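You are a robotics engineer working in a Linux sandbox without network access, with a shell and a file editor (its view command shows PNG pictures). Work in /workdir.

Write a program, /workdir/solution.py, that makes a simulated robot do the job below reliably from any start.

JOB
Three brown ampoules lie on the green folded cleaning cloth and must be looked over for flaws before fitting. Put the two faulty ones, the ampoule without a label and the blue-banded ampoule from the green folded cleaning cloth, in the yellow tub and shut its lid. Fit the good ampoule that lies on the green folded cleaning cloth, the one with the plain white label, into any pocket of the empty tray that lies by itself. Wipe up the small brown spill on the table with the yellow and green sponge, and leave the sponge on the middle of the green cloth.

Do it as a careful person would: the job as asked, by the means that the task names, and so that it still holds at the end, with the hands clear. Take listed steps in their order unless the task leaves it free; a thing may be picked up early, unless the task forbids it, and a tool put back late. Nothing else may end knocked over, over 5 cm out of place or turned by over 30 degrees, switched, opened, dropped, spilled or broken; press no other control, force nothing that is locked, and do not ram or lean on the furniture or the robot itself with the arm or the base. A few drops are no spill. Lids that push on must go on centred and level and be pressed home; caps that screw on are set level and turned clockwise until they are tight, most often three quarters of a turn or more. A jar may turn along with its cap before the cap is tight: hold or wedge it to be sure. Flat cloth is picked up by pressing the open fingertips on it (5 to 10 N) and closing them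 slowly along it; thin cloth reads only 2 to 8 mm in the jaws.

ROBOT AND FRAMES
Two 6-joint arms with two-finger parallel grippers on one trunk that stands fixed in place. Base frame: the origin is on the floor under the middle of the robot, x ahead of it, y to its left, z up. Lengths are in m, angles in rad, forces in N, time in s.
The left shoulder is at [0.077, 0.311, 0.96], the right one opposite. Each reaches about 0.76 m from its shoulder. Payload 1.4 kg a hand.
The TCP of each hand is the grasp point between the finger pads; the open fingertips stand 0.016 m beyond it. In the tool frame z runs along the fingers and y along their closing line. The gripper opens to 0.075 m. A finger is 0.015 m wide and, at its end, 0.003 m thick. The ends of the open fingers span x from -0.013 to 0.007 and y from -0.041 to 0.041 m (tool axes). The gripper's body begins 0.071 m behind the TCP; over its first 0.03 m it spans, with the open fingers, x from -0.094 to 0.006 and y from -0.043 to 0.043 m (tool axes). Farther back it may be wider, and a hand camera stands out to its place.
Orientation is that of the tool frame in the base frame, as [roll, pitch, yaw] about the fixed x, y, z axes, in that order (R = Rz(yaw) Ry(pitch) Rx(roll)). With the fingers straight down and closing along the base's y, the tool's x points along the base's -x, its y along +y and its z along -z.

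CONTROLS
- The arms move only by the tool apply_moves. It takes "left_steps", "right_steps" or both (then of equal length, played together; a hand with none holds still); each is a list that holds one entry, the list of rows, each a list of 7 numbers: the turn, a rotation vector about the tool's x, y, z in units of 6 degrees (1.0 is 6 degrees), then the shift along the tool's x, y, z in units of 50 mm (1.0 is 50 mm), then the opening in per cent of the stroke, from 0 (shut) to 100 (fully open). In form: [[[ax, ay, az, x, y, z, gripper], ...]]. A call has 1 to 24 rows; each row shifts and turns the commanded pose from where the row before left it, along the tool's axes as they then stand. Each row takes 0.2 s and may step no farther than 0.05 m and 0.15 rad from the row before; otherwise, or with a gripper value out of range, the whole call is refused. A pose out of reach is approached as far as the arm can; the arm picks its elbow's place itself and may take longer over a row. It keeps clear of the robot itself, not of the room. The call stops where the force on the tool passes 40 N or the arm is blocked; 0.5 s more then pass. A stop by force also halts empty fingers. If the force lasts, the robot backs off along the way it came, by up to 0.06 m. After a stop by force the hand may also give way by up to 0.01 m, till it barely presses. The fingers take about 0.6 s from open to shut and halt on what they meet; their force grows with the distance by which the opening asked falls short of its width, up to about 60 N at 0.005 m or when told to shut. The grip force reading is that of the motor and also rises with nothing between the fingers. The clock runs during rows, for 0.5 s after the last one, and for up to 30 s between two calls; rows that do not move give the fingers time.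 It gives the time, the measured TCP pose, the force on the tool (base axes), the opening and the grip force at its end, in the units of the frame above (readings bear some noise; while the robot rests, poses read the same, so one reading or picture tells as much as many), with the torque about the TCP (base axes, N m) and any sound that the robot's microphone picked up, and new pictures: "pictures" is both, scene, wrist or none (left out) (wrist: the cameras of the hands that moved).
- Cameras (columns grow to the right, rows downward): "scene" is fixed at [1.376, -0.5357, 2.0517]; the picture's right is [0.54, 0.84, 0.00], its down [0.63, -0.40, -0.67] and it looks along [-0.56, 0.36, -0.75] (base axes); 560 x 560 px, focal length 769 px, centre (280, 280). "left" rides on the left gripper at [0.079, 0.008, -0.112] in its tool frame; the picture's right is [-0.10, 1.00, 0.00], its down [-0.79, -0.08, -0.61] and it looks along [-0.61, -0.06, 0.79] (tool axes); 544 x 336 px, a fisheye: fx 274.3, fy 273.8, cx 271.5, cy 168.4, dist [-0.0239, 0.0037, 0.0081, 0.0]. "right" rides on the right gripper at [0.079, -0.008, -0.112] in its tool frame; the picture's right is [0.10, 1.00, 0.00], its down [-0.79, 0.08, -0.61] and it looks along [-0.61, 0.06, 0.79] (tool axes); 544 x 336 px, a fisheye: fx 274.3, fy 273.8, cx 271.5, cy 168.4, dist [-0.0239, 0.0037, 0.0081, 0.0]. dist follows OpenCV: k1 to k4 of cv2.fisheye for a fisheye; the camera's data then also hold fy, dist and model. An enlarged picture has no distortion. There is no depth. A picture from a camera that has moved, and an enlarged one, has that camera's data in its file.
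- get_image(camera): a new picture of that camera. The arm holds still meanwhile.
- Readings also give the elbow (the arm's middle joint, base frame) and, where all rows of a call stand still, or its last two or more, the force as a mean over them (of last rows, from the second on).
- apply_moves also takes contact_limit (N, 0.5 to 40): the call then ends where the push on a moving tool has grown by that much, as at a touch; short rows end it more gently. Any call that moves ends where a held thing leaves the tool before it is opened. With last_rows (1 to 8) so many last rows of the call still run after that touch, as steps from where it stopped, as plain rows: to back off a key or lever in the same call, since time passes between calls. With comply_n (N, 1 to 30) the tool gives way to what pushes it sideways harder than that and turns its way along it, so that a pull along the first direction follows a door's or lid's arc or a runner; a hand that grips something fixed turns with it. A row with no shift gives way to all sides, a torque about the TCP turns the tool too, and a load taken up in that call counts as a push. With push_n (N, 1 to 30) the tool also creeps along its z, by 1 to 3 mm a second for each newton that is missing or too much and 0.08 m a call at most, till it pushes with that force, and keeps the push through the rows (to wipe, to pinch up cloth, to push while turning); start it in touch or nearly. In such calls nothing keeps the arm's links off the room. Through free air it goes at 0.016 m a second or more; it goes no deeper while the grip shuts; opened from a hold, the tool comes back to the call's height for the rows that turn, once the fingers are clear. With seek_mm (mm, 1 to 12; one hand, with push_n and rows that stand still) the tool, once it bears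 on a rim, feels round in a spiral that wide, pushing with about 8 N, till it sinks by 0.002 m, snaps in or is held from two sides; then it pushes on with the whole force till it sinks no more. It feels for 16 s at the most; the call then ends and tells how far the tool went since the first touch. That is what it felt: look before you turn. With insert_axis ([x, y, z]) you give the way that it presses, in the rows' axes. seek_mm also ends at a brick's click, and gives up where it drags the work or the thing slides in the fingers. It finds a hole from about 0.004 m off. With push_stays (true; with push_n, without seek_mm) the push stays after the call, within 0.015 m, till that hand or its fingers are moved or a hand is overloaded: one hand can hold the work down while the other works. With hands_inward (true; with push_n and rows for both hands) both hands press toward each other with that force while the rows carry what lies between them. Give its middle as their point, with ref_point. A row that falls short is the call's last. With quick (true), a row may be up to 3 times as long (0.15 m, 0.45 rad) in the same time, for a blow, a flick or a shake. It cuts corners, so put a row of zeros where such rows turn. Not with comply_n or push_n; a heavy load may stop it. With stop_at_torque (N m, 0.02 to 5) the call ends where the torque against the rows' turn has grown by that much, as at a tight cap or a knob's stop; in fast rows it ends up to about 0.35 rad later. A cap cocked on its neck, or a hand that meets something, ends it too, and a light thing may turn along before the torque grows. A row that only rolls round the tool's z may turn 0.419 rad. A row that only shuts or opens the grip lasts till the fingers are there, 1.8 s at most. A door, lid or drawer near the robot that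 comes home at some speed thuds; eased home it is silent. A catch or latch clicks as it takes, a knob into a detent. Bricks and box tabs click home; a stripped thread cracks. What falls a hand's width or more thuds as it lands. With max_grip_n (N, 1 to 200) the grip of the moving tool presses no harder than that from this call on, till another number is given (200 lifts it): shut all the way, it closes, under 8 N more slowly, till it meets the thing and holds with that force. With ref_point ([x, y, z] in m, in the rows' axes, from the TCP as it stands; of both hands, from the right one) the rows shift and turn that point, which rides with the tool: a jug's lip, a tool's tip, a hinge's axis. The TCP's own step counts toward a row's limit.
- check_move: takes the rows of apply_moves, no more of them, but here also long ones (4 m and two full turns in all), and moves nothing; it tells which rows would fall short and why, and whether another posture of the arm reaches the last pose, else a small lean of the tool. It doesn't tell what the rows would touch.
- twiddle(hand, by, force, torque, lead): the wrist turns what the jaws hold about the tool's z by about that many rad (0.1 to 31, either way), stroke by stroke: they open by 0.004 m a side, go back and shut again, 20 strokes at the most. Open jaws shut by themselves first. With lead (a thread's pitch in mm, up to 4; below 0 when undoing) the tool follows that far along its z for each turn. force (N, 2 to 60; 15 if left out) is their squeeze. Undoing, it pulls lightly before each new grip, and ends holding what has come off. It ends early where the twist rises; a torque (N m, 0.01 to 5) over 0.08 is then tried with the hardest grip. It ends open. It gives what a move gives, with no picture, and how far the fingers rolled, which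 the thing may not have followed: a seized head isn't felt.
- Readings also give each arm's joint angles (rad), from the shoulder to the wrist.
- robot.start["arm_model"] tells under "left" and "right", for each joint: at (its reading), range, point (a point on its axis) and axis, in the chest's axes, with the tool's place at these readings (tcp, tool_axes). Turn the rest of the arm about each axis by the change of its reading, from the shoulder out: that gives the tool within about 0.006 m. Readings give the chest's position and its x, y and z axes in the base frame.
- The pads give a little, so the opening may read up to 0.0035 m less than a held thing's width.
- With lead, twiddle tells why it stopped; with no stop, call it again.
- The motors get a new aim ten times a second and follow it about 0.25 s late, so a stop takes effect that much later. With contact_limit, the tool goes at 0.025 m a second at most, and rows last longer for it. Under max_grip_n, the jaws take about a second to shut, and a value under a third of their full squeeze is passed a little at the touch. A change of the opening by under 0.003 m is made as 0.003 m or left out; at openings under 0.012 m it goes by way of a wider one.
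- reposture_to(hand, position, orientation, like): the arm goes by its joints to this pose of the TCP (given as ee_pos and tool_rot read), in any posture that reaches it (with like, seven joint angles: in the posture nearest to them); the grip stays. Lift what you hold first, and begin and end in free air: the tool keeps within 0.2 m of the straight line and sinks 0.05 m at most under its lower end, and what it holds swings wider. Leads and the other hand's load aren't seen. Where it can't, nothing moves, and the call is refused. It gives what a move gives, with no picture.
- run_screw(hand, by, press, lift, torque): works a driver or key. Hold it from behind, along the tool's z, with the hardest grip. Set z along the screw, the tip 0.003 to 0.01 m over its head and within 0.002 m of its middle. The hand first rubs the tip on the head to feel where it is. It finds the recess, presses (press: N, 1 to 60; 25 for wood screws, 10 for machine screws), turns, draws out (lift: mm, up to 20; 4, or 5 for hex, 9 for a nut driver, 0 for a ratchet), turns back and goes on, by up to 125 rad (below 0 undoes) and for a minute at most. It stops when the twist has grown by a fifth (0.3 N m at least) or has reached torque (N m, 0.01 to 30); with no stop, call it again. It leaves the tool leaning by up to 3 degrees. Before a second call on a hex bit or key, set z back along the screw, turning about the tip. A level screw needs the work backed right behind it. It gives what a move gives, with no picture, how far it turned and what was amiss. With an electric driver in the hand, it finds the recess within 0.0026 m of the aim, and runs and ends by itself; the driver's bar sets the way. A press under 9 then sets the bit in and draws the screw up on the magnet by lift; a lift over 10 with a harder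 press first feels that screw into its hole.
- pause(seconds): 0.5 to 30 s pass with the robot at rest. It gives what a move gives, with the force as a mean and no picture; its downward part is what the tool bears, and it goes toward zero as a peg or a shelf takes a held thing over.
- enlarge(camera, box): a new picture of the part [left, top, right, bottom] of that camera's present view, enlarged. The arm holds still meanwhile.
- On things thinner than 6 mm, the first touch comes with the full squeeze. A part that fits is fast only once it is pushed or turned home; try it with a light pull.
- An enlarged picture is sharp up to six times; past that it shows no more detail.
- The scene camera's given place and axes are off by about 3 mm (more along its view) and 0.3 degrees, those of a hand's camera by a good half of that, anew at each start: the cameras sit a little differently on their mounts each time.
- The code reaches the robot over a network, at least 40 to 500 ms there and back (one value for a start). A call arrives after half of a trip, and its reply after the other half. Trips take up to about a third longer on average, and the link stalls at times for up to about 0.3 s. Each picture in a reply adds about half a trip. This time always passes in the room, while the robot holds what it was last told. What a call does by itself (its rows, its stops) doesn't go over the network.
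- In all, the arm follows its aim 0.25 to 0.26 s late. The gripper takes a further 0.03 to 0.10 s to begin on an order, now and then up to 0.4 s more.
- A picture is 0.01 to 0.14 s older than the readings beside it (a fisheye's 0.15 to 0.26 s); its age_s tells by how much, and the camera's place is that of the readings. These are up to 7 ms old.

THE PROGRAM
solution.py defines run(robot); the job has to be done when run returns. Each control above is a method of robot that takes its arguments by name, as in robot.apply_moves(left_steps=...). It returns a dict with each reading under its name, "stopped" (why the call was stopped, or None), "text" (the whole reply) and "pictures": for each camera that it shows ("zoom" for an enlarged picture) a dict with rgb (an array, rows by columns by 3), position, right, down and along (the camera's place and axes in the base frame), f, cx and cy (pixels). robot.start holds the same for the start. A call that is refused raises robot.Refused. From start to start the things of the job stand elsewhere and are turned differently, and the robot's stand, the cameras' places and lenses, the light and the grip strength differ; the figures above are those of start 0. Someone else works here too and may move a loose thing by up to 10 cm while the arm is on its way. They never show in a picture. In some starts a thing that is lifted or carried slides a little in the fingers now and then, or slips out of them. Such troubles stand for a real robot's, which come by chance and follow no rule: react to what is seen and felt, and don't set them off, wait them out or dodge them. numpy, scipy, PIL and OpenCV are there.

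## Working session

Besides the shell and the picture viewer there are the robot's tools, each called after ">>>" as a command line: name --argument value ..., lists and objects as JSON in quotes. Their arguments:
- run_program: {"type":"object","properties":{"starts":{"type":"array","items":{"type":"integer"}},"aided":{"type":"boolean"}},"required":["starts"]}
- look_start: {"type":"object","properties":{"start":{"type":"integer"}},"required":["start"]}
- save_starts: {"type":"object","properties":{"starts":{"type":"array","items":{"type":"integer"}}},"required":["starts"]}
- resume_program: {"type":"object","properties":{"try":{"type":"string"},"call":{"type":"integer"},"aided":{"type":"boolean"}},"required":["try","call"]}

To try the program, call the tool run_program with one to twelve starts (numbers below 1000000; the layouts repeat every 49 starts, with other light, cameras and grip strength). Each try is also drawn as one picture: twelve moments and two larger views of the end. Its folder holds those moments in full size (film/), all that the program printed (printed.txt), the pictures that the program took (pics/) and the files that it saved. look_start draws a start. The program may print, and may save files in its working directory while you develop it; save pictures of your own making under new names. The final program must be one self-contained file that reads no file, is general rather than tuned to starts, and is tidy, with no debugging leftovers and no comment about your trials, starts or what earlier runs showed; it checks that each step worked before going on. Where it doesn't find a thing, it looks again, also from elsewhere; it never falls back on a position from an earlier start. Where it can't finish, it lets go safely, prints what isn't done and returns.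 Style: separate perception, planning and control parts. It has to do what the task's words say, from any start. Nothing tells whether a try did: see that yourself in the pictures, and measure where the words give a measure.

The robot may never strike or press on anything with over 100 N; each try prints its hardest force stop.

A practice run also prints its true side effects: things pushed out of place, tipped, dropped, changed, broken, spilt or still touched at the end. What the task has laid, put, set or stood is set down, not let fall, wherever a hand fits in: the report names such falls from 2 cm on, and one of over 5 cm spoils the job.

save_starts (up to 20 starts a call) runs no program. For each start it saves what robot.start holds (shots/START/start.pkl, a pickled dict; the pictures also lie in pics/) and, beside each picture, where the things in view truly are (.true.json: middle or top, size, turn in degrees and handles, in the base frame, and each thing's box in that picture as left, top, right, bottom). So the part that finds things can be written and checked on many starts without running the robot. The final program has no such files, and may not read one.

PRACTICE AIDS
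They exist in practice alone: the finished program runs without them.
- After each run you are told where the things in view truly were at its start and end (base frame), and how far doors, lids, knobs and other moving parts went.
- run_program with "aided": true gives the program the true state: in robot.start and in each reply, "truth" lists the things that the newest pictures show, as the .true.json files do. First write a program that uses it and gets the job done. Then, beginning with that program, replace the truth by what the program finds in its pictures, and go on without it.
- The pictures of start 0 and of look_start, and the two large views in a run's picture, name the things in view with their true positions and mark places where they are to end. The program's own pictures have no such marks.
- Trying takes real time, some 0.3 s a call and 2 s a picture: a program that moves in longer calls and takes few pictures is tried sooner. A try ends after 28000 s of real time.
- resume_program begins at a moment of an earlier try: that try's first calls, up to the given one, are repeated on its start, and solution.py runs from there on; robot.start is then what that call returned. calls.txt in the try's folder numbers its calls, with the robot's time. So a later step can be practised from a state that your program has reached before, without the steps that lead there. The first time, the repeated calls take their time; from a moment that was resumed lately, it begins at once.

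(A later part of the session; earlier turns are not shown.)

```bash
cd /workdir && cat src/d_finding.py src/d_world.py
```

```text
# =============================================================================
# Perception: finding things in a picture and fitting their outlines
# =============================================================================

WORK_AREA = np.array([[0.20, -0.56], [0.80, 0.42]])
NEAR_AREA = np.array([[0.20, -0.45], [0.62, 0.42]])      # where low work within easy reach lies
SYMMETRY = {"cloth": np.pi / 2, "sponge": np.pi, "tray": np.pi, "spill": 0.0, "tub": 2 * np.pi, "ampoule": 2 * np.pi}
SURE_MATCH = {"cloth": 0.6, "sponge": 0.65, "tray": 0.6, "spill": 0.5, "tub": 0.45, "ampoule": 0.55}
RIM_SWELL = 0.025       # the glass's glow makes an ampoule look this much nearer than it is
SPONGE_COLOURS = {"table": "green", "cloth": "scourer"}
AMPOULE_COLOURS = {"cloth": ("on cloth", "green", "not green"),      # ground: inside, around, within the outline
                   "table": ("not wood", "wood", "not wood"), "plastic": ("amber", "not amber", "amber")}


def patches_of(thing):
    """What a thing looks like from afar: (colour, weight, points on one level)."""
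    if thing.kind == "cloth":
        return [("green", 1, sheet_of(CLOTH_HALF, CLOTH_HEIGHT, 0.005, 0.008)),
                ("not green", 0.4, rim_of(CLOTH_HALF, CLOTH_HEIGHT / 2, 0.003, 0.012))]
    if thing.kind == "sponge":
        top = SPONGE_COLOURS[thing.ground]
        return [(top, 1, sheet_of(SPONGE_HALF, SPONGE_HEIGHT, 0.003, 0.003)),
                ("not " + top, 1, rim_of(SPONGE_HALF, SPONGE_HEIGHT - 0.003, 0.003, 0.008))]
    if thing.kind == "tray":
        return [("plastic", 1, sheet_of(TRAY_HALF, TRAY_HEIGHT, 0.003, 0.003)),
                ("wood", 1, rim_of(TRAY_HALF, TRAY_HEIGHT, 0.003, 0.009))]
    if thing.kind == "spill":
        ring = heading(np.arange(48) * np.pi / 24)
        return [("tea", 1, np.vstack([ring * r for r in (0.004, 0.009, 0.014)])), ("wood", 0.6, ring * 0.034)]
    if thing.kind == "tub":
        across = span(0.005 - LID_HALF_WIDTH, LID_HALF_WIDTH - 0.005, 0.003)
        lid = [carry(lid_frame(thing.lid), lattice([out], across, [0.002])) for out in (0.02, 0.05, 0.08)]
        return ([("tub", 1, rim_of(TUB_HALF, z, 0.003, -0.005)) for z in (0.006, 0.045, 0.089)]
                + [("lid", 0.5, row) for row in lid])
    inside, around, _ = AMPOULE_COLOURS[thing.ground]
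    body = lattice(span(-0.023, 0.002, 0.001), span(-0.0035, 0.0035, 0.001), [0])
    if inside == "amber":
        body = body[np.abs(body[:, 0] + 0.011) > 0.009]          # leaves out the label
    beside = np.vstack([lattice(span(-0.024, 0.002, 0.001), [-0.0085, 0.0085], [0]),
                        lattice(span(0.008, 0.026, 0.001), [-0.0055, 0.0055], [0]),
                        lattice([-0.033, 0.030], span(-0.005, 0.005, 0.001), [0])])
    head = lattice(span(0.008, 0.022, 0.001), [-0.001, 0, 0.001], [0])
    return [(inside, 1, body), (inside, 0.6, head), (around, 1.6, beside)]


def parts_of(thing):
    """A thing's convex parts that have a sharp outline: (colour, corners in the base frame)."""
    parts = []
    if thing.kind == "sponge":
        parts = [(SPONGE_COLOURS[thing.ground], block(SPONGE_HALF, SPONGE_HEIGHT - 0.006, SPONGE_HEIGHT, 0.005))]
    elif thing.kind == "tray":
        parts = [("pale", block(TRAY_HALF, TRAY_HEIGHT - TRAY_SKIRT, TRAY_HEIGHT))]
    elif thing.kind == "tub":
        parts = [("mustard", block(TUB_HALF, 0.0, TUB_HEIGHT)), ("white", lid_corners(thing.lid))]
    elif thing.kind == "ampoule":
        body = AMPOULE_FOOT if thing.ground == "plastic" else AMPOULE_BODY
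        glow = [0, 0.0008 * (thing.ground == "table")]         # the glass's rim looks like the wood
        parts = [(AMPOULE_COLOURS[thing.ground][2], revolved(profile - glow)) for profile in (body, AMPOULE_HEAD)]
    return [(colour, carry(thing.pose, corners)) for colour, corners in parts]


def search(shot, thing, reach=None, count=1, avoid=()):
    """The best matches, as (score, thing), within `reach` of where `thing` lay or else anywhere.

    `avoid` lists (position, radius) of places to leave out.
    """
    cell = 0.0012 if thing.kind == "ampoule" else 0.003
    low, high = NEAR_AREA if thing.kind in ("cloth", "tray", "spill") else WORK_AREA
    if reach is not None:
        low, high = np.clip([thing.position[:2] - reach, thing.position[:2] + reach], low, high)
    patches = patches_of(thing)
    pad = int(max(np.linalg.norm(points[:, :2], axis=1).max() for _, _, points in patches) / cell) + 2
    axes = [np.arange(a - pad * cell, b + (pad + 1) * cell, cell) for a, b in zip(low, high)]
    grid = np.stack(np.meshgrid(*axes, indexing="ij"), axis=-1)
    views = [shot.top_view(2 * shot.colours[colour] - 1, grid, thing.position[2] + points[0, 2])
             for colour, _, points in patches]
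    total, period = sum(weight for _, weight, _ in patches), SYMMETRY[thing.kind]
    best, best_yaw = np.full(grid.shape[:2], -1.0), np.zeros(grid.shape[:2])
    for yaw in thing.yaw + (wrap(np.arange(0, period - 0.01, np.pi / 24), period) if period else np.zeros(1)):
        score = 0
        for view, (_, weight, points) in zip(views, patches):
            kernel = np.zeros((2 * pad + 1,) * 2, np.float32)
            np.add.at(kernel, tuple(pad + np.round(points @ turn(yaw * UP)[:2].T / cell).astype(int).T), 1)
            score = score + cv2.filter2D(view, -1, kernel * (weight / total / max(len(points), 1)), borderType=0)
        if thing.kind == "tub" and reach:       # with its lid down it looks much the same from all sides
            score = score - 0.05 * abs(yaw - thing.yaw)
        best_yaw[score > best] = yaw
        best = np.maximum(best, score)
    best[np.any((grid < low - cell) | (grid > high + cell), axis=-1)] = -1
    for position, radius in avoid:
        best[np.linalg.norm(grid - position[:2], axis=-1) < radius] = -1
    found = []
    for _ in range(count):
        index = np.unravel_index(best.argmax(), best.shape)
        position, yaw = np.append(grid[index], thing.position[2]), best_yaw[index]
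        found.append((best[index], replace(thing, position=position, yaw=yaw)))
        best[np.all(np.abs((grid - grid[index]) @ turn(yaw * UP)[:2, :2]) < (0.045, 0.009), axis=-1)] = -1
    return found


def silhouette(camera, pose, corners, count):
    """Samples along a convex part's silhouette: weights on its corners, pixels and outward normals."""
    hull = cv2.convexHull(camera.project(corners, pose).astype(np.float32), returnPoints=False).ravel()
    after = np.roll(hull, -1)
    ends = np.cumsum(np.linalg.norm(corners[after] - corners[hull], axis=1))
    along = np.interp((np.arange(count) + 0.5) / count * ends[-1], np.append(0, ends), np.arange(len(hull) + 1))
    edge, share = along.astype(int), along % 1
    weights = np.zeros((count, len(corners)))
    weights[np.arange(count), hull[edge]] += 1 - share
    weights[np.arange(count), after[edge]] += share
    points = weights @ corners
    pixels = camera.project(points, pose)
    tangent = unit(camera.project(points + 1e-4 * unit(corners[after[edge]] - corners[hull[edge]]), pose) - pixels)
    return weights, pixels, tangent[:, ::-1] * [1, -1]


def find_edges(shot, colour, pixels, normals, reach):
    """Along each normal, within `reach` pixels: where the colour ends, how clearly, and whether it is in view."""
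    offsets = np.arange(-int(reach) - 5, int(reach) + 6, dtype=float)
    track = pixels[:, None] + offsets[:, None] * normals[:, None]
    seen = sample(shot.clear, track) > 0.99
    step = ndimage.correlate1d(sample(shot.colours[colour], track), np.array([1, 1, 1, 0, 0, 0, -1, -1, -1]) / 3)
    step *= ndimage.minimum_filter1d(seen, 7) & (np.abs(offsets) <= reach)
    peak = np.argmax(step * np.exp(-0.5 * (offsets / (reach + 1)) ** 2), axis=1)
    change = np.linalg.norm(np.gradient(sample(shot.tones, track), axis=1) * [1.5, 1.0, 0.3], axis=-1)
    pull = change ** 4 * (np.abs(offsets - offsets[peak, None]) <= 2) + 1e-12 * (offsets == offsets[peak, None])
    return pull @ offsets / pull.sum(axis=1), step[np.arange(len(peak)), peak], seen[:, len(offsets) // 2]


def overlapped(outlines, normals):
    """For all samples on convex outlines: whether they lie within another outline, which may hide them."""
    beyond = np.einsum("nk,pmk->npm", outlines.reshape(-1, 2), normals) - np.sum(outlines * normals, axis=-1)
    within = beyond.max(axis=-1) < 1.5
    within[np.arange(len(within)), np.repeat(np.arange(len(outlines)), outlines.shape[1])] = False
    return within.any(axis=1)


def fit_outline(shot, scene, spread, reaches, expected=0.0, count=110):
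    """Fit parameters so that the silhouettes lie on the picture's edges.

    `scene(parameters)` gives the camera's pose and the convex parts; the parameters start at zero and
    should lie within `spread` of `expected`. `reaches` (m) are the ever narrower bands searched for edges.
    Returns the parameters and, for each part, the share of its visible outline that the picture confirms.
    """
    camera, spread, values = shot.camera, np.asarray(spread), np.zeros(len(spread))
    for reach in (*reaches, reaches[-1]):
        pose, parts = scene(values)
        scale = camera.focal[0] / np.linalg.norm(parts[0][1].mean(axis=0) - pose[:3, 3])
        band = max(reach * scale, 2.0)
        weights, outlines, edges = [], [], []
        for colour, corners in parts:
            mix, pixels, normals = silhouette(camera, pose, corners, count)
            offset, strength, seen = find_edges(shot, colour, pixels, normals, band)
            weights.append(mix)
            outlines.append(pixels)
            edges.append((normals, np.sum(pixels * normals, axis=1) + offset, strength, seen))
        normals, target, strength, seen = (np.concatenate(column) for column in zip(*edges))

        def misfit(trial):
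            trial_pose, trial_parts = scene(trial)
            points = np.vstack([mix @ corners for mix, (_, corners) in zip(weights, trial_parts)])
            return np.sum(camera.project(points, trial_pose) * normals, axis=1) - target

        for _ in range(4):
            error = misfit(values)
            slope = np.column_stack([misfit(values + 1e-3 * row) - error for row in np.diag(spread)]) / 1e-3
            trust = 0.25 * ramp(strength, 0.25, 0.6) / (1 + (error / (0.35 * band)) ** 2) ** 2
            trust *= min(1.0, (reaches[-1] * scale + 2) / band) ** 2
            values = values - spread * np.linalg.solve(slope.T @ (trust[:, None] * slope) + np.eye(len(spread)),
                                                       slope.T @ (trust * error) + (values - expected) / spread)
    confirmed = (strength > 0.3) & (np.abs(misfit(values)) < 0.6 * band)
    seen &= confirmed | ~overlapped(np.array(outlines), normals.reshape(-1, count, 2))
    confirmed, seen = (flags.reshape(-1, count).sum(axis=1) for flags in (confirmed, seen))
    return values, confirmed / np.maximum(seen, 0.4 * count)


def refine(shot, things):
    """Fit things that lie level, and with them the slant of the hand that took the picture.

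    Returns the fitted things, how well the picture confirms each, and the slant.
    """
    def moved(values):
        return [replace(thing, position=thing.position + [x, y, 0], yaw=thing.yaw + yaw, lid=thing.lid + lid)
                for thing, (x, y, yaw, lid) in zip(things, values[3:].reshape(-1, 4))]

    def scene(values):
        return shot.pose_with(shot.slant + values[:3]), [part for thing in moved(values) for part in parts_of(thing)]

    expected = np.append(-shot.slant, np.zeros(4 * len(things)))
    reaches = (0.012, 0.008, 0.004, 0.002, 0.0012)
    if things[0].kind == "ampoule":
        reaches = (0.003, 0.002, 0.001, 0.0006) if things[0].ground == "cloth" else (0.003, 0.002, 0.0012)
    if any(thing.kind in ("tub", "tray") for thing in things):
        spread = [shot.tilt_doubt + 1e-5] * 2 + [0.004]
    elif things[0].kind == "sponge" or things[0].ground == "cloth":      # their outlines tell little of the tilt
        spread = [0.006, 0.006, 0.003]
    else:                                   # too faint an outline to tell the slant by
        spread, expected = [1e-5] * 3, 0.0
    values, confirmed = fit_outline(shot, scene, spread + [0.02, 0.02, 0.2, 0.1] * len(things), reaches, expected)
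    ends = np.cumsum([len(parts_of(thing)) for thing in things])
    return moved(values), [share.mean() for share in np.split(confirmed, ends[:-1])], shot.slant + values[:3]


def lid_angle(shot, tub):
    """The opening at which the lid of a located tub covers the most white and the least else."""
    evidence = (2 * shot.colours["white"] - 1) * shot.clear
    face = (0.1 * shot.camera.focal[0] / np.linalg.norm(tub.position + 0.1 * UP - shot.camera.pose[:3, 3])) ** 2

    def score(angle):
        outline = shot.camera.project(carry(tub.pose, lid_corners(angle))).round().astype(np.int32)
        covered = cv2.fillConvexPoly(np.zeros_like(evidence), cv2.convexHull(outline), 1)
        return np.sum(evidence * covered) / face - 0.04 * abs(angle - tub.lid)

    return max(np.radians(np.arange(0, 126, 4)), key=score)


def read_label(shot, ampoule):
    """'bare', 'blue' or 'plain', from the colours along the side of the body that faces the camera."""
    facing = unit((shot.camera.pose[:3, 3] - ampoule.position) @ ampoule.pose[:3, :3] * [0, 1, 1])
    around = turn(span(-0.9, 0.9, 0.1)[:, None] * [1, 0, 0]) @ facing * AMPOULE_RADIUS
    along = span(-0.024, -0.004, 0.0004)
    pixels = shot.camera.project(carry(ampoule.pose, along[:, None, None] * [1, 0, 0] + around))
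    band = ndimage.uniform_filter1d(sample(shot.colours["blue"], pixels).mean(axis=1), 4).max()
    paper = sample(shot.colours["paper"], pixels)[along > -0.015].mean()
    return "blue" if band > 0.4 else "plain" if paper > 0.45 else "bare"


def fit_ampoule(shot, lens, guess, play, parts):
    """Fit a labelled ampoule by two parts, foot and head. `lens` (the camera's pose) and `guess` share their axes.

    `play` tells how far the guess may be off along x, y and z and about y. Returns the pose and its quality.
    """
    def moved(pose, values):
        return frame(pose[:3, 3] + values[..., :3], turn(values[..., 3:] * [0, 1, 0]) @ pose[:3, :3])

    trials = moved(guess, lattice(*(span(-most, most, step) for most, step in zip(play, (0.001, 0.001, 0.0015, 0.075)))))
    score = 0
    for (colour, corners), weight in zip(parts, (1.0, 0.8)):
        mix, _, normals = silhouette(shot.camera, lens, carry(guess, corners), 32)
        pixels = shot.camera.project(carry(trials, mix @ corners), lens)
        for side in (1, -1):
            shown = sample(shot.colours[colour], pixels - side * 0.006 * shot.camera.focal[0] * normals)
            score = score + side * weight * shown.mean(axis=1)
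    best = trials[np.argmax(score)]

    def scene(values):
        return lens, [(colour, carry(moved(best, values), corners)) for colour, corners in parts]

    values, confirmed = fit_outline(shot, scene, np.clip(play, 1e-5, [0.003, 0.002, 0.003, 0.1]), (0.0015, 0.001, 0.0005))
    return moved(best, values), confirmed.mean()


def fit_held(shot, held):
    """The pose, in the tool's axes, of the ampoule between the fingers, and the fit's quality."""
    parts = [("amber", revolved(AMPOULE_FOOT)), ("dark", revolved(AMPOULE_HEAD))]
    pose, quality = fit_ampoule(shot, shot.mount, held, (0.012, 0.002, 0.006, 0.45), parts)
    ray, former = pose[:3, 3] - shot.mount[:3, 3], held[:3, 3] - shot.mount[:3, 3]
    depth = (np.linalg.norm(ray) * (1 + RIM_SWELL) + former @ unit(ray)) / 2       # one picture tells depth poorly
    return frame(shot.mount[:3, 3] + depth * unit(ray), pose[:3, :3]), quality


def lies_seated(shot, tray, pocket):
    """Whether the picture shows an ampoule that lies flat in this pocket of the tray."""
    foot = revolved(AMPOULE_FOOT)
    parts = [("amber", foot[foot[:, 2] > -0.0015]), ("amber", revolved(AMPOULE_HEAD))]      # the tray hides the underside
    lens, seat = np.linalg.inv(tray.pose) @ shot.camera.pose, frame([0, pocket, SEATED_HEIGHT])
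    pose, quality = fit_ampoule(shot, lens, seat, (0.015, 0.004, 0.0, 0.25), parts)
    along, across, slope = pose[0, 3], pose[1, 3] - pocket, np.degrees(pose[2, 0])
    return quality > 0.35 and -0.002 < along < 0.0033 and abs(across) < 0.002 and -5.5 < slope < 2.7


# =============================================================================
# Perception: what is known of the things
# =============================================================================

NAMES = ("cloth", "tub", "tray", "sponge", "spill")
LID_OPEN = np.radians(120)


class World:
    """The things by name, kept up to date from pictures. Ampoules go by their labels."""

    def __init__(self):
        self.things = {}

    def covers(self, name, point, margin=0.0):
        """Whether a point lies over the cloth, the tray or the tub."""
        half = {"cloth": CLOTH_HALF, "tray": TRAY_HALF, "tub": TUB_HALF}[name]
        return name in self.things and np.all(np.abs(carry(np.linalg.inv(self.things[name].pose), point))[:2] < np.add(half, margin))

    def _match(self, shot, name, guess, reach):
        """The best match for a thing as (score, thing); the sponge may lie on the table or on the cloth."""
        cloth = self.things.get("cloth")
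        if name != "sponge" or cloth is None:
            return search(shot, guess, reach)[0]
        on_table = replace(guess, position=np.append(guess.position[:2], TABLE_Z), ground="table")
        matches = search(shot, on_table, reach, avoid=[(cloth.position, 0.1)])
        if reach and self.covers("cloth", guess.position, 0.06):
            on_cloth = replace(guess, position=cloth.position + CLOTH_HEIGHT * UP, ground="cloth")
            matches += search(shot, on_cloth, 0.09)
        return max(matches, key=lambda match: match[0])

    def sight(self, shot, guesses, reach, lid_moved=False):
        """Find and fit things near their guesses. Returns those that the picture confirms; sets the shot's slant."""
        matches = {name: self._match(shot, name, guess, reach) for name, guess in guesses.items()}
        if lid_moved and "tub" in matches:
            tub = matches["tub"][1]
            other = self._match(shot, "tub", replace(tub, lid=lid_angle(shot, tub)), reach)
            matches["tub"] = max(matches["tub"], other, key=lambda match: match[0] + refine(shot, [match[1]])[1][0])
        matches = {name: match for name, match in matches.items() if match[0] > SURE_MATCH[match[1].kind]}
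        found = {name: thing for name, (_, thing) in matches.items() if not parts_of(thing)}
        sharp = [name for name in matches if name not in found]
        if sharp:
            fitted, qualities, slant = refine(shot, [matches[name][1] for name in sharp])
            good = {name: thing for name, thing, quality in zip(sharp, fitted, qualities)
                    if quality > 0.35 and quality + matches[name][0] > 1.15}
            if good and shot.wrist is not None:
                before = shot.camera.project([thing.position for thing in found.values()] or np.zeros((0, 3)))
                shot.take_slant(slant)
                found = {name: replace(thing, position=shot.camera.cast(pixel, thing.position[2]))
                         for (name, thing), pixel in zip(found.items(), before)}
            found.update(good)
        if "tray" in found:                 # the pockets' wide ends face the robot
            found["tray"] = replace(found["tray"], yaw=wrap(found["tray"].yaw, np.pi))
        return found

    def survey(self, shot, names):
        """Search a whole picture for things. Returns the names that are still missing."""
        missing = []
        for name in names:
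            guess = self.things.get(name) or Thing(name, TABLE_Z * UP, lid=LID_OPEN)
            found = self.sight(shot, {name: guess}, None)
            self.things.update(found)
            missing += [name] * (not found)
        return missing

    def observe(self, shot, target=None, lid_moved=False):
        """Bring the things near a hand's camera up to date. Returns the names that were seen."""
        camera = shot.camera
        guesses = {name: thing for name, thing in self.things.items() if name in NAMES and (name == target or (
            np.linalg.norm(thing.position - camera.pose[:3, 3]) < 0.4 and camera.sees(camera.project(thing.position), 20)))}
        found = self.sight(shot, guesses, 0.12, lid_moved)
        self.things.update(found)
        return set(found)

    def notice_moves(self, shot):
        """Take over from the fixed camera what has clearly been moved."""
        for name in NAMES[:-1]:
            if name in self.things:
                thing = self.sight(shot, {name: self.things[name]}, 0.14).get(name)
                if thing and np.linalg.norm(thing.position - self.things[name].position) > 0.035:
                    self.things[name] = thing

    def _label_of(self, shot, ampoule):
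        """An ampoule's label; where the view is too flat to read it, that of the one last seen at its place."""
        if abs(unit(ampoule.position - shot.camera.pose[:3, 3]) @ ampoule.pose[:3, 0]) < 0.72:
            return read_label(shot, ampoule)
        for label, known in self.things.items():
            along, across, _ = np.abs(carry(np.linalg.inv(ampoule.pose), known.position))
            if known.kind == "ampoule" and along < 0.03 and across < 0.02:
                return label
        return None

    def observe_ampoules(self, shot, near, reach, wanted):
        """Find the ampoules around a place and read their labels. Returns whether `wanted` is among them."""
        levels = [("cloth", CLOTH_HEIGHT, lambda place: True),
                  ("table", 0.0, lambda place: not self.covers("tray", place, 0.003)),
                  ("plastic", TRAY_HEIGHT - 0.004, lambda place: self.covers("tray", place, 0.005))]
        if self.things["tub"].lid < 0.2:
            levels.append(("plastic", TUB_HEIGHT + LID_THICKNESS, lambda place: self.covers("tub", place)))
        for ground, height, supports in levels:
            guess = Thing("ampoule", np.append(near[:2], TABLE_Z + height + AMPOULE_RADIUS), ground=ground)
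            matches = [thing for score, thing in search(shot, guess, reach, 3)[::-1]
                       if score > SURE_MATCH["ampoule"] + 0.1 * (ground == "table") and supports(thing.position)]
            if matches:
                fitted, qualities, slant = refine(shot, matches)
                shot.take_slant(slant)
                seen = {self._label_of(shot, thing): thing for thing, quality in zip(fitted, qualities) if quality > 0.3}
                self.things.update({label: thing for label, thing in seen.items()
                                    if label == wanted or label and ground == "cloth"})
                if wanted in seen:
                    return True
        return False

    def free_places(self, shots, radius):
        """Places, as rows of x, y, z, around which the pictures show `radius` of bare wood."""
        cell = 0.005
        grid = np.stack(np.meshgrid(*(np.arange(a, b, cell) for a, b in NEAR_AREA.T), indexing="ij"), axis=-1)
        bare = np.any([shot.top_view(shot.colours["wood"], grid, TABLE_Z) > 0.4 for shot in shots], axis=0)
        room = cell * ndimage.distance_transform_edt(np.pad(ndimage.binary_closing(bare), 1))[1:-1, 1:-1]
        places = grid[::2, ::2][room[::2, ::2] > radius]
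        if "spill" in self.things:
            places = places[np.linalg.norm(places - self.things["spill"].position[:2], axis=1) > radius + 0.03]
        return np.column_stack([places, np.full(len(places), TABLE_Z)])


def spill_left(shot, spill):
    """The area of the spill that a picture still shows, its middle, and whether its place is in plain view."""
    cell = 0.002
    grid = spill.position[:2] + np.stack(np.meshgrid(*[span(-0.08, 0.08, cell)] * 2, indexing="ij"), axis=-1)
    tea, wood = (shot.top_view(shot.colours[colour], grid, TABLE_Z) > 0.4 for colour in ("tea", "wood"))
    bare = ndimage.binary_fill_holes(ndimage.binary_opening(wood | tea))
    red, _, light = (view - ndimage.median_filter(view, 17) for view in
                     (shot.top_view(tone, grid, TABLE_Z) for tone in np.moveaxis(shot.tones, -1, 0)))
    away = np.linalg.norm(grid - spill.position[:2], axis=-1)
    stain = (tea | (light < -0.09) & (red > 0.03)) & ndimage.binary_erosion(bare, iterations=3) & (away < 0.055)
    stain = ndimage.binary_opening(stain, np.ones((2, 2)))
    middle = np.append(grid[stain].mean(axis=0), TABLE_Z) if stain.any() else spill.position
    return stain.sum() * cell ** 2, middle, bare[away < 0.04].mean() > 0.97
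```

```bash
cd /workdir && cat src/e_planning.py
```

```text
# =============================================================================
# Planning: reach, clearance and routes
# =============================================================================

JAWS = {"ampoule": 0.032, "sponge": STROKE}        # opening for the approach
TUB_JAWS, DRAG_JAWS = 0.019, 0.02
HOVER = 0.055
EASY_TILT, MOST_TILT = 30, 42                      # of the fingers in a grasp, in degrees
ROOMY = 0.032                                      # clearance kept on the way between places
HEEL = 0.0239                                      # from an ampoule's middle to the edge of its foot
WIPE_PATH = np.array([[0, 0], [0, 1], [0, -1], [1, -1], [1, 1], [-1, 1], [-1, -1], [0, -1], [0, 1], [0, -1], [0, 0]])
WIPE_HALF = (0.014, 0.034)


@dataclass(frozen=True)
class Plan:
    """Key poses of an action. `held` is the pose, in the tool's axes, that a grasped thing will have."""
    cost: float = np.inf
    poses: np.ndarray = None
    held: np.ndarray = None

    def __bool__(self):
        return bool(np.isfinite(self.cost))


def boxes_of(thing):
    """A thing as boxes: (pose, half sizes)."""
    def box(half, low, high, x=0.0, y=0.0, parent=np.eye(4)):
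        return thing.pose @ parent @ frame([x, y, (low + high) / 2]), np.array([*half, (high - low) / 2])

    if thing.kind == "tub":
        (x, y), wall, lid = TUB_HALF, TUB_WALL / 2, lid_frame(thing.lid)
        return ([box((wall, y), 0, TUB_HEIGHT, x=side * (x - wall)) for side in (1, -1)]
                + [box((x, wall), 0, TUB_HEIGHT, y=side * (y - wall)) for side in (1, -1)]
                + [box((length / 2, half_width), 0, LID_THICKNESS, x=length / 2, parent=lid)
                   for length, half_width in ((LID_LENGTH, LID_HALF_WIDTH), (TAB_LENGTH, TAB_HALF_WIDTH))])
    sizes = {"cloth": (CLOTH_HALF, 0, CLOTH_HEIGHT), "sponge": (SPONGE_HALF, 0, SPONGE_HEIGHT),
             "tray": (TRAY_HALF, 0, TRAY_HEIGHT), "ampoule": ((0.025, AMPOULE_RADIUS), -AMPOULE_RADIUS, AMPOULE_RADIUS)}
    return [box(*sizes[thing.kind])] if thing.kind in sizes else []


def skin_of(kind):
    """Points on a thing that can be carried, in its own axes."""
    if kind == "sponge":
        return np.vstack([rim_of(SPONGE_HALF, z, 0.015) for z in (0, SPONGE_HEIGHT)])
    return revolved([(-0.025, 0.005), (-0.012, 0.005), (0.0, 0.005), (0.012, 0.003), (0.025, 0.002)], 4)


def hull_of(opening, kind=None, held=None):
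    """The hand and its load as rows of x, y, z (tool axes), radius, and 1 for the parts that do the touching."""
    def balls(points, radius, front=0):
        points = np.asarray(points, float)
        doubt = 0.05 * np.linalg.norm(points - TIP_IN_TOOL, axis=1) * (1 - front)     # the tilt is never exact
        return np.column_stack([points, radius + doubt, np.full(len(points), front)])

    rows = [balls(finger_points(side, opening, 0.01), 0.0, 1) for side in (1, -1)]
    rows += [balls(palm_points(0.025), 0.002), balls(lattice([-0.044], [0], [-0.11, -0.14, -0.166]), 0.031),
             balls(lattice([-0.086], [-0.02, 0.02], [-0.098]), 0.014),
             balls(lattice(span(-0.01, 0.06, 0.018), [0], [-0.117]), 0.014), balls([[0.085, 0, -0.12]], 0.024)]
    if kind:
        rows.append(balls(carry(held, skin_of(kind)), 0.0, 1))
    return np.vstack(rows)


class Planner:
    """Plans for one arm, among the things as they are known."""

    FURNITURE = [("table", frame([0.72, 0.0, TABLE_Z - 0.1]), np.array([0.48, 1.0, 0.1])),
                 ("shelf", frame([0.03, 0.0, 0.895]), np.array([0.13, 0.5, 0.025])),
                 ("trunk", frame([0.03, 0.0, 0.45]), np.array([0.127, 0.25, 0.45]))]
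    CLUTTER = 0.012         # extra height above the table for all but the fingers and their load

    def __init__(self, skew, things):
        self.hand, self.skew, self.things = skew.hand, skew, things
        self.boxes = self.FURNITURE + [(name, *box) for name, thing in things.items() for box in boxes_of(thing)]

    def without(self, name):
        return Planner(self.skew, {key: thing for key, thing in self.things.items() if key != name})

    def joints(self, poses):
        return solve_arm(self.hand, self.skew.reading(poses))

    def strain(self, poses):
        """A cost for nearing the joints' limits; infinite out of reach."""
        margin = joint_margin(self.joints(poses))
        return np.where(margin < 0, np.inf, 12 * np.maximum(0.3 - margin, 0) ** 2)

    def gaps(self, points):
        """For each box, its name and the points' signed distances from it."""
        points = points.astype(np.float32)
        for name, pose, half in self.boxes:
            axes = pose[:3, :3].astype(np.float32)
            x, y, z = (np.abs(points @ axes[:, k] - float(pose[:3, 3] @ axes[:, k])) - float(half[k]) for k in range(3))
            outside = np.sqrt(np.maximum(x, 0) ** 2 + np.maximum(y, 0) ** 2 + np.maximum(z, 0) ** 2)
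            yield name, outside + np.minimum(np.maximum(np.maximum(x, y), z), 0)

    def clearance(self, poses, hull, touching=()):
        """The arm's least distance from anything; fingers and load may meet what `touching` names."""
        flat = poses.reshape(-1, 4, 4)
        elbow, knuckle, across, _ = arm_links(self.hand, solve_arm(self.hand, flat))
        arm = np.stack([knuckle, 0.7 * knuckle + 0.3 * elbow, carry(flat, WRIST_IN_TOOL) - 0.055 * across], axis=1)
        radius, front = np.append(hull[:, 3], [0.05, 0.045, 0.045]), np.append(hull[:, 4], [0, 0, 0])
        least = np.full(len(flat), np.inf)
        for name, gap in self.gaps(np.concatenate([carry(flat, hull[:, :3]), arm], axis=1)):
            allowance = radius + self.CLUTTER * (1 - front) * (name == "table") - front * (name in touching)
            least = np.minimum(least, (gap - allowance.astype(np.float32)).min(axis=1))
        return least.reshape(poses.shape[:-2])

    def cheapest(self, poses, costs, hull, wanted, touching=(), least=0.004):
        """Of candidates (each a row of key poses), the index and the full cost of the best."""
        costs = costs + self.strain(poses).max(axis=1)
        chosen, best = 0, np.inf
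        for batch in np.array_split(np.argsort(costs), len(costs) // 40 + 1):
            if costs[batch[0]] >= best:
                break
            gap = self.clearance(poses[batch], hull, touching).min(axis=1)
            total = costs[batch] + np.where(gap < least, np.inf, 4 * np.maximum(1 - gap / wanted, 0) ** 2)
            if total.min() < best:
                chosen, best = batch[total.argmin()], total.min()
        return chosen, best

    def best_of(self, poses, *demands, **options):
        chosen, cost = self.cheapest(poses, *demands, **options)
        return Plan(cost, poses[chosen])

    def sweep(self, start, goal, step):
        """Poses from start (left out) to goal with every joint turning evenly."""
        first, last = self.joints(start), self.joints(goal)
        distance, angle = gap_between(start, goal)
        count = int(np.ceil(max(1.15 * distance / step, angle / 0.11, np.abs(last - first).max() / 0.13, 1)))
        joints = first + np.arange(1, count + 1)[:, None] / count * (last - first)
        return self.skew.true_pose(arm_links(self.hand, joints)[3])

    def ways_out(self, pose):
        """A pose, and the poses within reach that lie higher, back along the fingers or closer to the robot."""
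        inward = -heading(bearing(self.hand, pose[:3, 3]) + np.array([0, 0.9, -0.9]))
        backs = np.vstack([np.outer([0, -0.035, -0.08], pose[:3, 2]), 0.05 * inward, 0.11 * inward])
        shifts = np.concatenate([backs + rise * UP for rise in (0, 0.025, 0.055, 0.1, 0.15, 0.2)])[1:]
        ways = frame(pose[:3, 3] + shifts, pose[:3, :3])
        return np.concatenate([[pose], ways[np.isfinite(self.strain(ways))]])

    def route(self, start, goal, hull, step):
        """The shortest way that draws out, swings over and goes in with room to spare; None if there is none."""
        ends = np.array([start, goal])
        end_gaps = self.clearance(ends, hull)

        def lack_along(first, path):
            """By how much a path comes closer to things than it should; infinite where it may touch them."""
            dense = np.concatenate([path, (path + np.concatenate([[first], path[:-1]])) / 2])
            away = np.linalg.norm(tip_of(dense)[:, None] - tip_of(ends), axis=-1)
            gap = self.clearance(dense, hull)
            lack = np.max(np.minimum(ROOMY, (end_gaps + 0.25 * away).min(axis=1)) - gap)
            return lack if gap.min() > min(0.004, end_gaps.min() - 0.002) else np.inf

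        outs, overs = ways = self.ways_out(start), self.ways_out(goal)
        leg_lack = cache(lambda end, way: way and lack_along(ends[end], line_between(ends[end], ways[end][way], step)))
        out_length, in_length = (np.linalg.norm(tip_of(way) - tip_of(way[0]), axis=1) for way in ways)
        lengths = 1.2 * (out_length[:, None] + in_length) + np.linalg.norm(tip_of(outs)[:, None] - tip_of(overs), axis=-1)
        best, least_lack = None, 0.7 * ROOMY
        for out, over in zip(*np.unravel_index(np.argsort(lengths, axis=None), lengths.shape)):
            lack = max(leg_lack(0, out), leg_lack(1, over))
            if lack < least_lack - 0.001:
                swing = self.sweep(outs[out], overs[over], step)
                lack = max(lack, lack_along(outs[out], swing))
            if lack < least_lack - 0.001:
                best, least_lack = np.concatenate([line_between(start, outs[out], step)[:None if out else 0], swing,
                                                   line_between(overs[over], goal, step)[:None if over else 0]]), lack
                if lack < 0.002:
                    break
        return best


# =============================================================================
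# Planning: the poses for each action
# =============================================================================

def raised(poses, *heights):
    """For each pose, a row of key poses at these heights above it."""
    return np.stack([shifted(poses, np.multiply.outer(height, UP)) for height in heights], axis=-3)


def plan_view(planner, point, distance, hull, target=None, yaw=None, aside=False):
    """A pose from which the hand's camera looks down on a point, past the fingers and past other things.

    With `aside` the point appears beside a bulky load.
    """
    ahead = bearing(planner.hand, point)
    turns, tilts, scales, sides = lattice(np.radians(np.arange(-90, 91, 15)), np.radians(np.arange(-5, 56, 6)),
                                          [1, 1.25], [-0.6, 0.6] if aside else [0]).T
    lens, aim = np.array([0.079, 0, -0.112]), unit(np.array([-0.42, 0, 0.91]) + sides[:, None] * [0, 1, 0])
    rotations = tool_rotation(ahead + turns, tilts)
    poses = frame(point - np.einsum("nij,nj->ni", rotations, lens + distance * scales[:, None] * aim), rotations)
    sight = point + np.linspace(0.1, 0.8, 12)[:, None, None] * (carry(poses, lens) - point)
    hidden = sum(ramp(-gap.min(axis=0), -0.035, 0) for name, gap in planner.gaps(sight) if name == "tub" != target)
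    costs = 2 * np.abs(tilts - 0.1) + np.abs(wrap(ahead + turns - (ahead if yaw is None else yaw))) + scales + hidden
    return planner.best_of(poses[:, None], costs, hull, 0.045, least=0.02)


def grasp_choices(name, thing, most_tilt):
    """Ways to grip a thing: tool poses, the thing's pose in the hand once the jaws have aligned it, and costs."""
    tilts = span(6, most_tilt, 6)
    if thing.kind == "ampoule":             # the foot of the good one has to stick out far enough for its pocket
        flip, twist, tilt, lean, along = lattice([0, 180], span(-30, 30, 10), tilts, [-8, 0, 8],
                                                 [-0.003 if name == "plain" else -0.009]).T
        height, costs = -0.0037, np.abs(tilt - 8) / 25 + (twist / 18) ** 2 + (lean / 8) ** 2
    else:
        flip, twist, tilt, lean, along = lattice([0, 180], span(-12, 12, 6), tilts, span(-8, 8, 4), span(-0.02, 0.02, 0.01)).T
        height = 0.007 + 0.0003 * np.abs(lean)
        costs = np.abs(tilt - 18) / 30 + (twist / 9) ** 2 + (lean / 7) ** 2 + (along / 0.018) ** 2
    flip, twist, tilt, lean = np.radians([flip, twist, tilt, lean])
    points = carry(thing.pose, np.stack(np.broadcast_arrays(along, 0.0, height), axis=-1))
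    aligned = tool_pose(points, tool_rotation(thing.yaw + flip, tilt))
    return tool_pose(points, tool_rotation(thing.yaw + flip + twist, tilt, lean)), np.linalg.inv(aligned) @ thing.pose, costs


def any_purpose(planner, held):
    return 0.0


def plan_grasp(planner, name, purpose, most_tilt=MOST_TILT):
    """The grasp that is best together with what follows; `purpose(planner, held)` is the cost of that."""
    thing = planner.things[name]
    poses, helds, costs = grasp_choices(name, thing, most_tilt)
    keys, hull = raised(poses, HOVER / 2, HOVER / 2, 0), hull_of(JAWS[thing.kind])
    keys[:, 0] = shifted(keys[:, 0], -0.6 * HOVER * poses[:, :3, 2])
    touching = ("table", "cloth", name) + ("tray", "tub") * (thing.ground == "plastic")
    later = planner.without(name)
    floor = costs + planner.strain(keys).max(axis=1)
    rough = np.column_stack([helds[:, 0, 0] / 0.02, helds[:, 2, 0] / 0.02, helds[:, 0, 3] / 0.006]).round()
    groups = np.unique(rough, axis=0, return_inverse=True)[1].ravel()
    best = Plan()
    for group in sorted(set(groups), key=lambda g: floor[groups == g].min()):
        members = np.flatnonzero(groups == group)
        if floor[members].min() >= best.cost - 0.2:
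            break
        chosen, cost = planner.cheapest(keys[members], costs[members], hull, 0.015, touching)
        if cost < best.cost:
            held = helds[members[chosen]]
            best = min(best, Plan(cost + purpose(later, held), keys[members[chosen]], held), key=lambda plan: plan.cost)
    return best


def plan_drag(planner):
    """Poses above the sponge, with the fingertips on its top, and where they have drawn it toward the arm."""
    sponge, best = planner.things["sponge"], Plan()
    top, ahead = sponge.position + SPONGE_HEIGHT * UP, bearing(planner.hand, sponge.position)
    ways, lengths = lattice(np.radians(span(-45, 45, 15)), [0.06, 0.09]).T
    pulls = -lengths[:, None] * heading(ahead + ways)
    for swing, tilt in np.radians(lattice([-30, 0, 30], span(15, 55, 10))):
        on = tool_pose(top, tool_rotation(ahead + swing, tilt))
        poses = np.array([[shifted(on, 0.04 * UP), on, shifted(on, pull / 2), shifted(on, pull)] for pull in pulls])
        costs = np.abs(ways) + 20 * (lengths.max() - lengths) + abs(swing) + tilt
        hull = hull_of(DRAG_JAWS, "sponge", np.linalg.inv(on) @ sponge.pose)
        best = min(best, planner.without("sponge").best_of(poses, costs, hull, 0.02, ("table",)), key=lambda plan: plan.cost)
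    return best


def plan_tub_release(planner, held):
    """Poses above the tub and as deep inside it as the hand fits with its ampoule."""
    tub, hull = planner.things["tub"], hull_of(TUB_JAWS, "ampoule", held)
    turns, tilts, leans, depths = lattice(np.radians(span(-75, 75, 15)), np.radians(span(0, 80, 10)),
                                          np.radians([-20, 0, 20]), span(-0.015, 0.069, 0.012)).T
    rotations = tool_rotation(bearing(planner.hand, tub.position) + turns - tub.yaw, tilts, leans)
    points = (hull[:, :3] - TIP_IN_TOOL) @ np.swapaxes(rotations, 1, 2)
    inside = (points[..., 2] - depths[:, None] < 0.008) & (hull[:, 4] > 0)
    inside[:, -len(skin_of("ampoule")):] = True
    room = np.subtract(TUB_HALF, TUB_WALL)
    low = -room - np.where(inside[..., None], points[..., :2], np.inf).min(axis=1)
    high = room - np.where(inside[..., None], points[..., :2], -np.inf).max(axis=1)
    spare, middle = (high - low) / 2, (high + low) / 2
    toward = unit((SHOULDER_AXIS[planner.hand] - tub.position) @ tub.pose[:3, :2])
    places = np.concatenate([middle + share * np.maximum(spare - 0.012, 0) * np.clip(2 * toward, -1, 1) for share in (0, 1)])
    rotations, depths, lowest = (np.concatenate([values] * 2) for values in (rotations, depths, points[..., 2][:, hull[:, 4] > 0].min(axis=1)))
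    poses = tub.pose @ tool_pose(np.column_stack([places, TUB_HEIGHT - depths]), rotations)
    fall = TUB_HEIGHT - depths + lowest - TUB_WALL
    costs = np.tile(np.where(spare.min(axis=1) < 0.008, np.inf, np.abs(leans) + 0.3 * np.abs(turns)), 2)
    costs = costs + np.maximum(fall - 0.02, 0) / 0.025 + np.where(fall < 0.01, np.inf, 0) + np.repeat([0, 0.3], len(turns))
    rise = np.maximum(depths - lowest + 0.022, 0)
    return planner.best_of(raised(poses, rise, rise / 2, 0 * rise), costs, hull, 0.014)


def plan_lid_push(planner, goal):
    """Shut fingertips that come in behind the lid and lead it round its hinge to the angle `goal`."""
    tub, hull = planner.things["tub"], hull_of(0.0)
    yaws, tilts, leans = lattice(np.radians(span(-100, 100, 12.5)), np.radians(span(0, 80, 10)), np.radians(span(-60, 60, 20))).T
    rotations = tool_rotation(bearing(planner.hand, tub.position) + yaws, tilts, leans)
    index, out, aside = lattice(np.arange(len(yaws)), [0.054, 0.068], [-0.034, -0.017, 0, 0.017, 0.034]).T
    index, fingers = index.astype(int), hull[hull[:, 4] > 0, :3] - TIP_IN_TOOL

    def pushing(angle, chosen, gap=0.0):
        """Poses that just touch the lid at an angle, and how far the touch is from being square."""
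        lid = tub.pose @ lid_frame(angle)
        x, y, z = np.moveaxis(fingers @ np.swapaxes(rotations[index[chosen]], 1, 2) @ lid[:3, :3], -1, 0)
        on_lid = (x + out[chosen, None] < TAB_LENGTH) & (np.abs(y + aside[chosen, None]) < LID_HALF_WIDTH + 0.004)
        on_lid &= (x + out[chosen, None] < LID_LENGTH + 0.004) | (np.abs(y + aside[chosen, None]) < TAB_HALF_WIDTH + 0.008)
        lead = np.where(on_lid, -z, 0)
        tips = np.column_stack([out[chosen], aside[chosen], LID_THICKNESS + lead.max(axis=1) + gap])
        return tool_pose(carry(lid, tips), rotations[index[chosen]]), (lead / (np.hypot(x, y) + 0.012)).max(axis=1)

    usable = np.flatnonzero(np.isfinite(planner.strain(
        tool_pose(carry(tub.pose @ lid_frame(tub.lid), np.column_stack([out, aside, 0 * out])), rotations[index]))))
    if not len(usable):
        return Plan()
    behind = pushing(tub.lid, usable, 0.018)[0]
    arc, slips = zip(*(pushing(angle, usable) for angle in np.linspace(tub.lid, goal, 4)))
    poses = np.stack([shifted(behind, -0.045 * behind[:, :3, 2]), behind, *arc], axis=1)
    costs = 6 * np.max(slips, axis=0) ** 2 + (aside[usable] / 0.04) ** 2 + (0.068 - out[usable]) / 0.03
    costs += (0.4 * np.abs(yaws) + 0.5 * np.abs(leans) + (1.5 if goal == 0 else 0.3) * tilts)[index[usable]]
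    swung = Planner(planner.skew, {**planner.things, "tub": replace(tub, lid=0.0)})
    order = np.argsort(costs + planner.strain(poses).max(axis=1))[:600]
    entry = planner.clearance(poses[order, :2], hull).min(axis=1)
    costs = costs[order] + np.where(entry < 0.008, np.inf, 4 * np.maximum(1 - entry / 0.016, 0) ** 2)
    chosen, cost = swung.cheapest(poses[order, 2:5], costs + planner.strain(poses[order]).max(axis=1), hull, 0.015)
    best = usable[order[chosen:chosen + 1]]
    arc = [pushing(angle, best)[0][0] for angle in span(tub.lid, goal, 0.12)]
    return Plan(cost, np.array([*poses[order[chosen], :2], *arc]))


def heel_of(pose):
    """The lowest point of an ampoule that slopes down toward its foot."""
    axis = pose[:3, 0]
    return pose[:3, 3] - HEEL * axis - 0.005 * unit(UP - axis[2] * axis)


def seat_pose(tray, heel, slope):
    """An ampoule that slopes down along the pockets, with its lowest point at `heel` in the tray's axes."""
    pose = frame(np.zeros(3), turn([0, -slope, 0]))
    return tray.pose @ shifted(pose, heel - heel_of(pose))


def choose_pocket(planner, held):
    """The pocket and the ampoule's slope that the arm serves most easily, and the cost of that."""
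    if held[0, 0] > 0:                      # the foot has to point at the camera
        return None, None, np.inf
    pockets, slopes = lattice(POCKETS, np.radians([22, 18, 14])).T
    poses = np.array([seat_pose(planner.things["tray"], [-0.028, pocket, 0.004], slope)
                      for pocket, slope in zip(pockets, slopes)]) @ np.linalg.inv(held)
    costs = (pockets / 0.06) ** 2 + 15 * (slopes.max() - slopes)
    chosen, cost = planner.cheapest(raised(poses, 0.03, 0), costs, hull_of(0.016, "ampoule", held), 0.015, ("table", "tray"))
    return pockets[chosen], slopes[chosen], cost


def plan_wipe(planner, held):
    """A pose above the spill, then the corners of the sponge's way over it."""
    spill, turns = planner.things["spill"], np.radians(span(-105, 105, 15))
    yaws = bearing(planner.hand, spill.position) + turns + np.pi * (held[0, 0] > 0)
    way = frame([[0, 0, 0.035], *np.column_stack([WIPE_PATH * WIPE_HALF, np.zeros(len(WIPE_PATH))])])
    keys = frame(spill.position, turn(yaws[:, None] * UP))[:, None] @ way @ np.linalg.inv(held)
    return planner.best_of(keys, 0.4 * np.abs(turns), hull_of(0.04, "sponge", held), 0.02, ("table",))


def plan_laying(planner, kind, held, places, yaw=None):
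    """Poses above and at the first-rate one of `places` (rows of x, y, z, cost), the thing turned near `yaw`."""
    index, yaws, slopes = lattice(np.arange(len(places)), np.radians(np.arange(0, 360, 15)), np.radians([-10, -5, 0, 5, 10])).T
    places = np.asarray(places)[index.astype(int)]
    rotations = turn(yaws[:, None] * UP) @ turn(slopes[:, None] * [0, 1, 0])
    lift = 0.04 * np.abs(slopes) if kind == "sponge" else AMPOULE_RADIUS + 0.02 * np.abs(slopes)
    poses = frame(places[:, :3] + lift[:, None] * UP, rotations) @ np.linalg.inv(held)
    costs = places[:, 3] + 6 * np.abs(slopes) + 0.3 * np.abs(planner.joints(poses)[:, 5])
    if yaw is not None:
        costs += 2 * np.abs(wrap(yaws - yaw, SYMMETRY[kind]))
    return planner.best_of(raised(poses, 0.035, 0), costs, hull_of(JAWS[kind], kind, held), 0.02, ("table", "cloth"))
```

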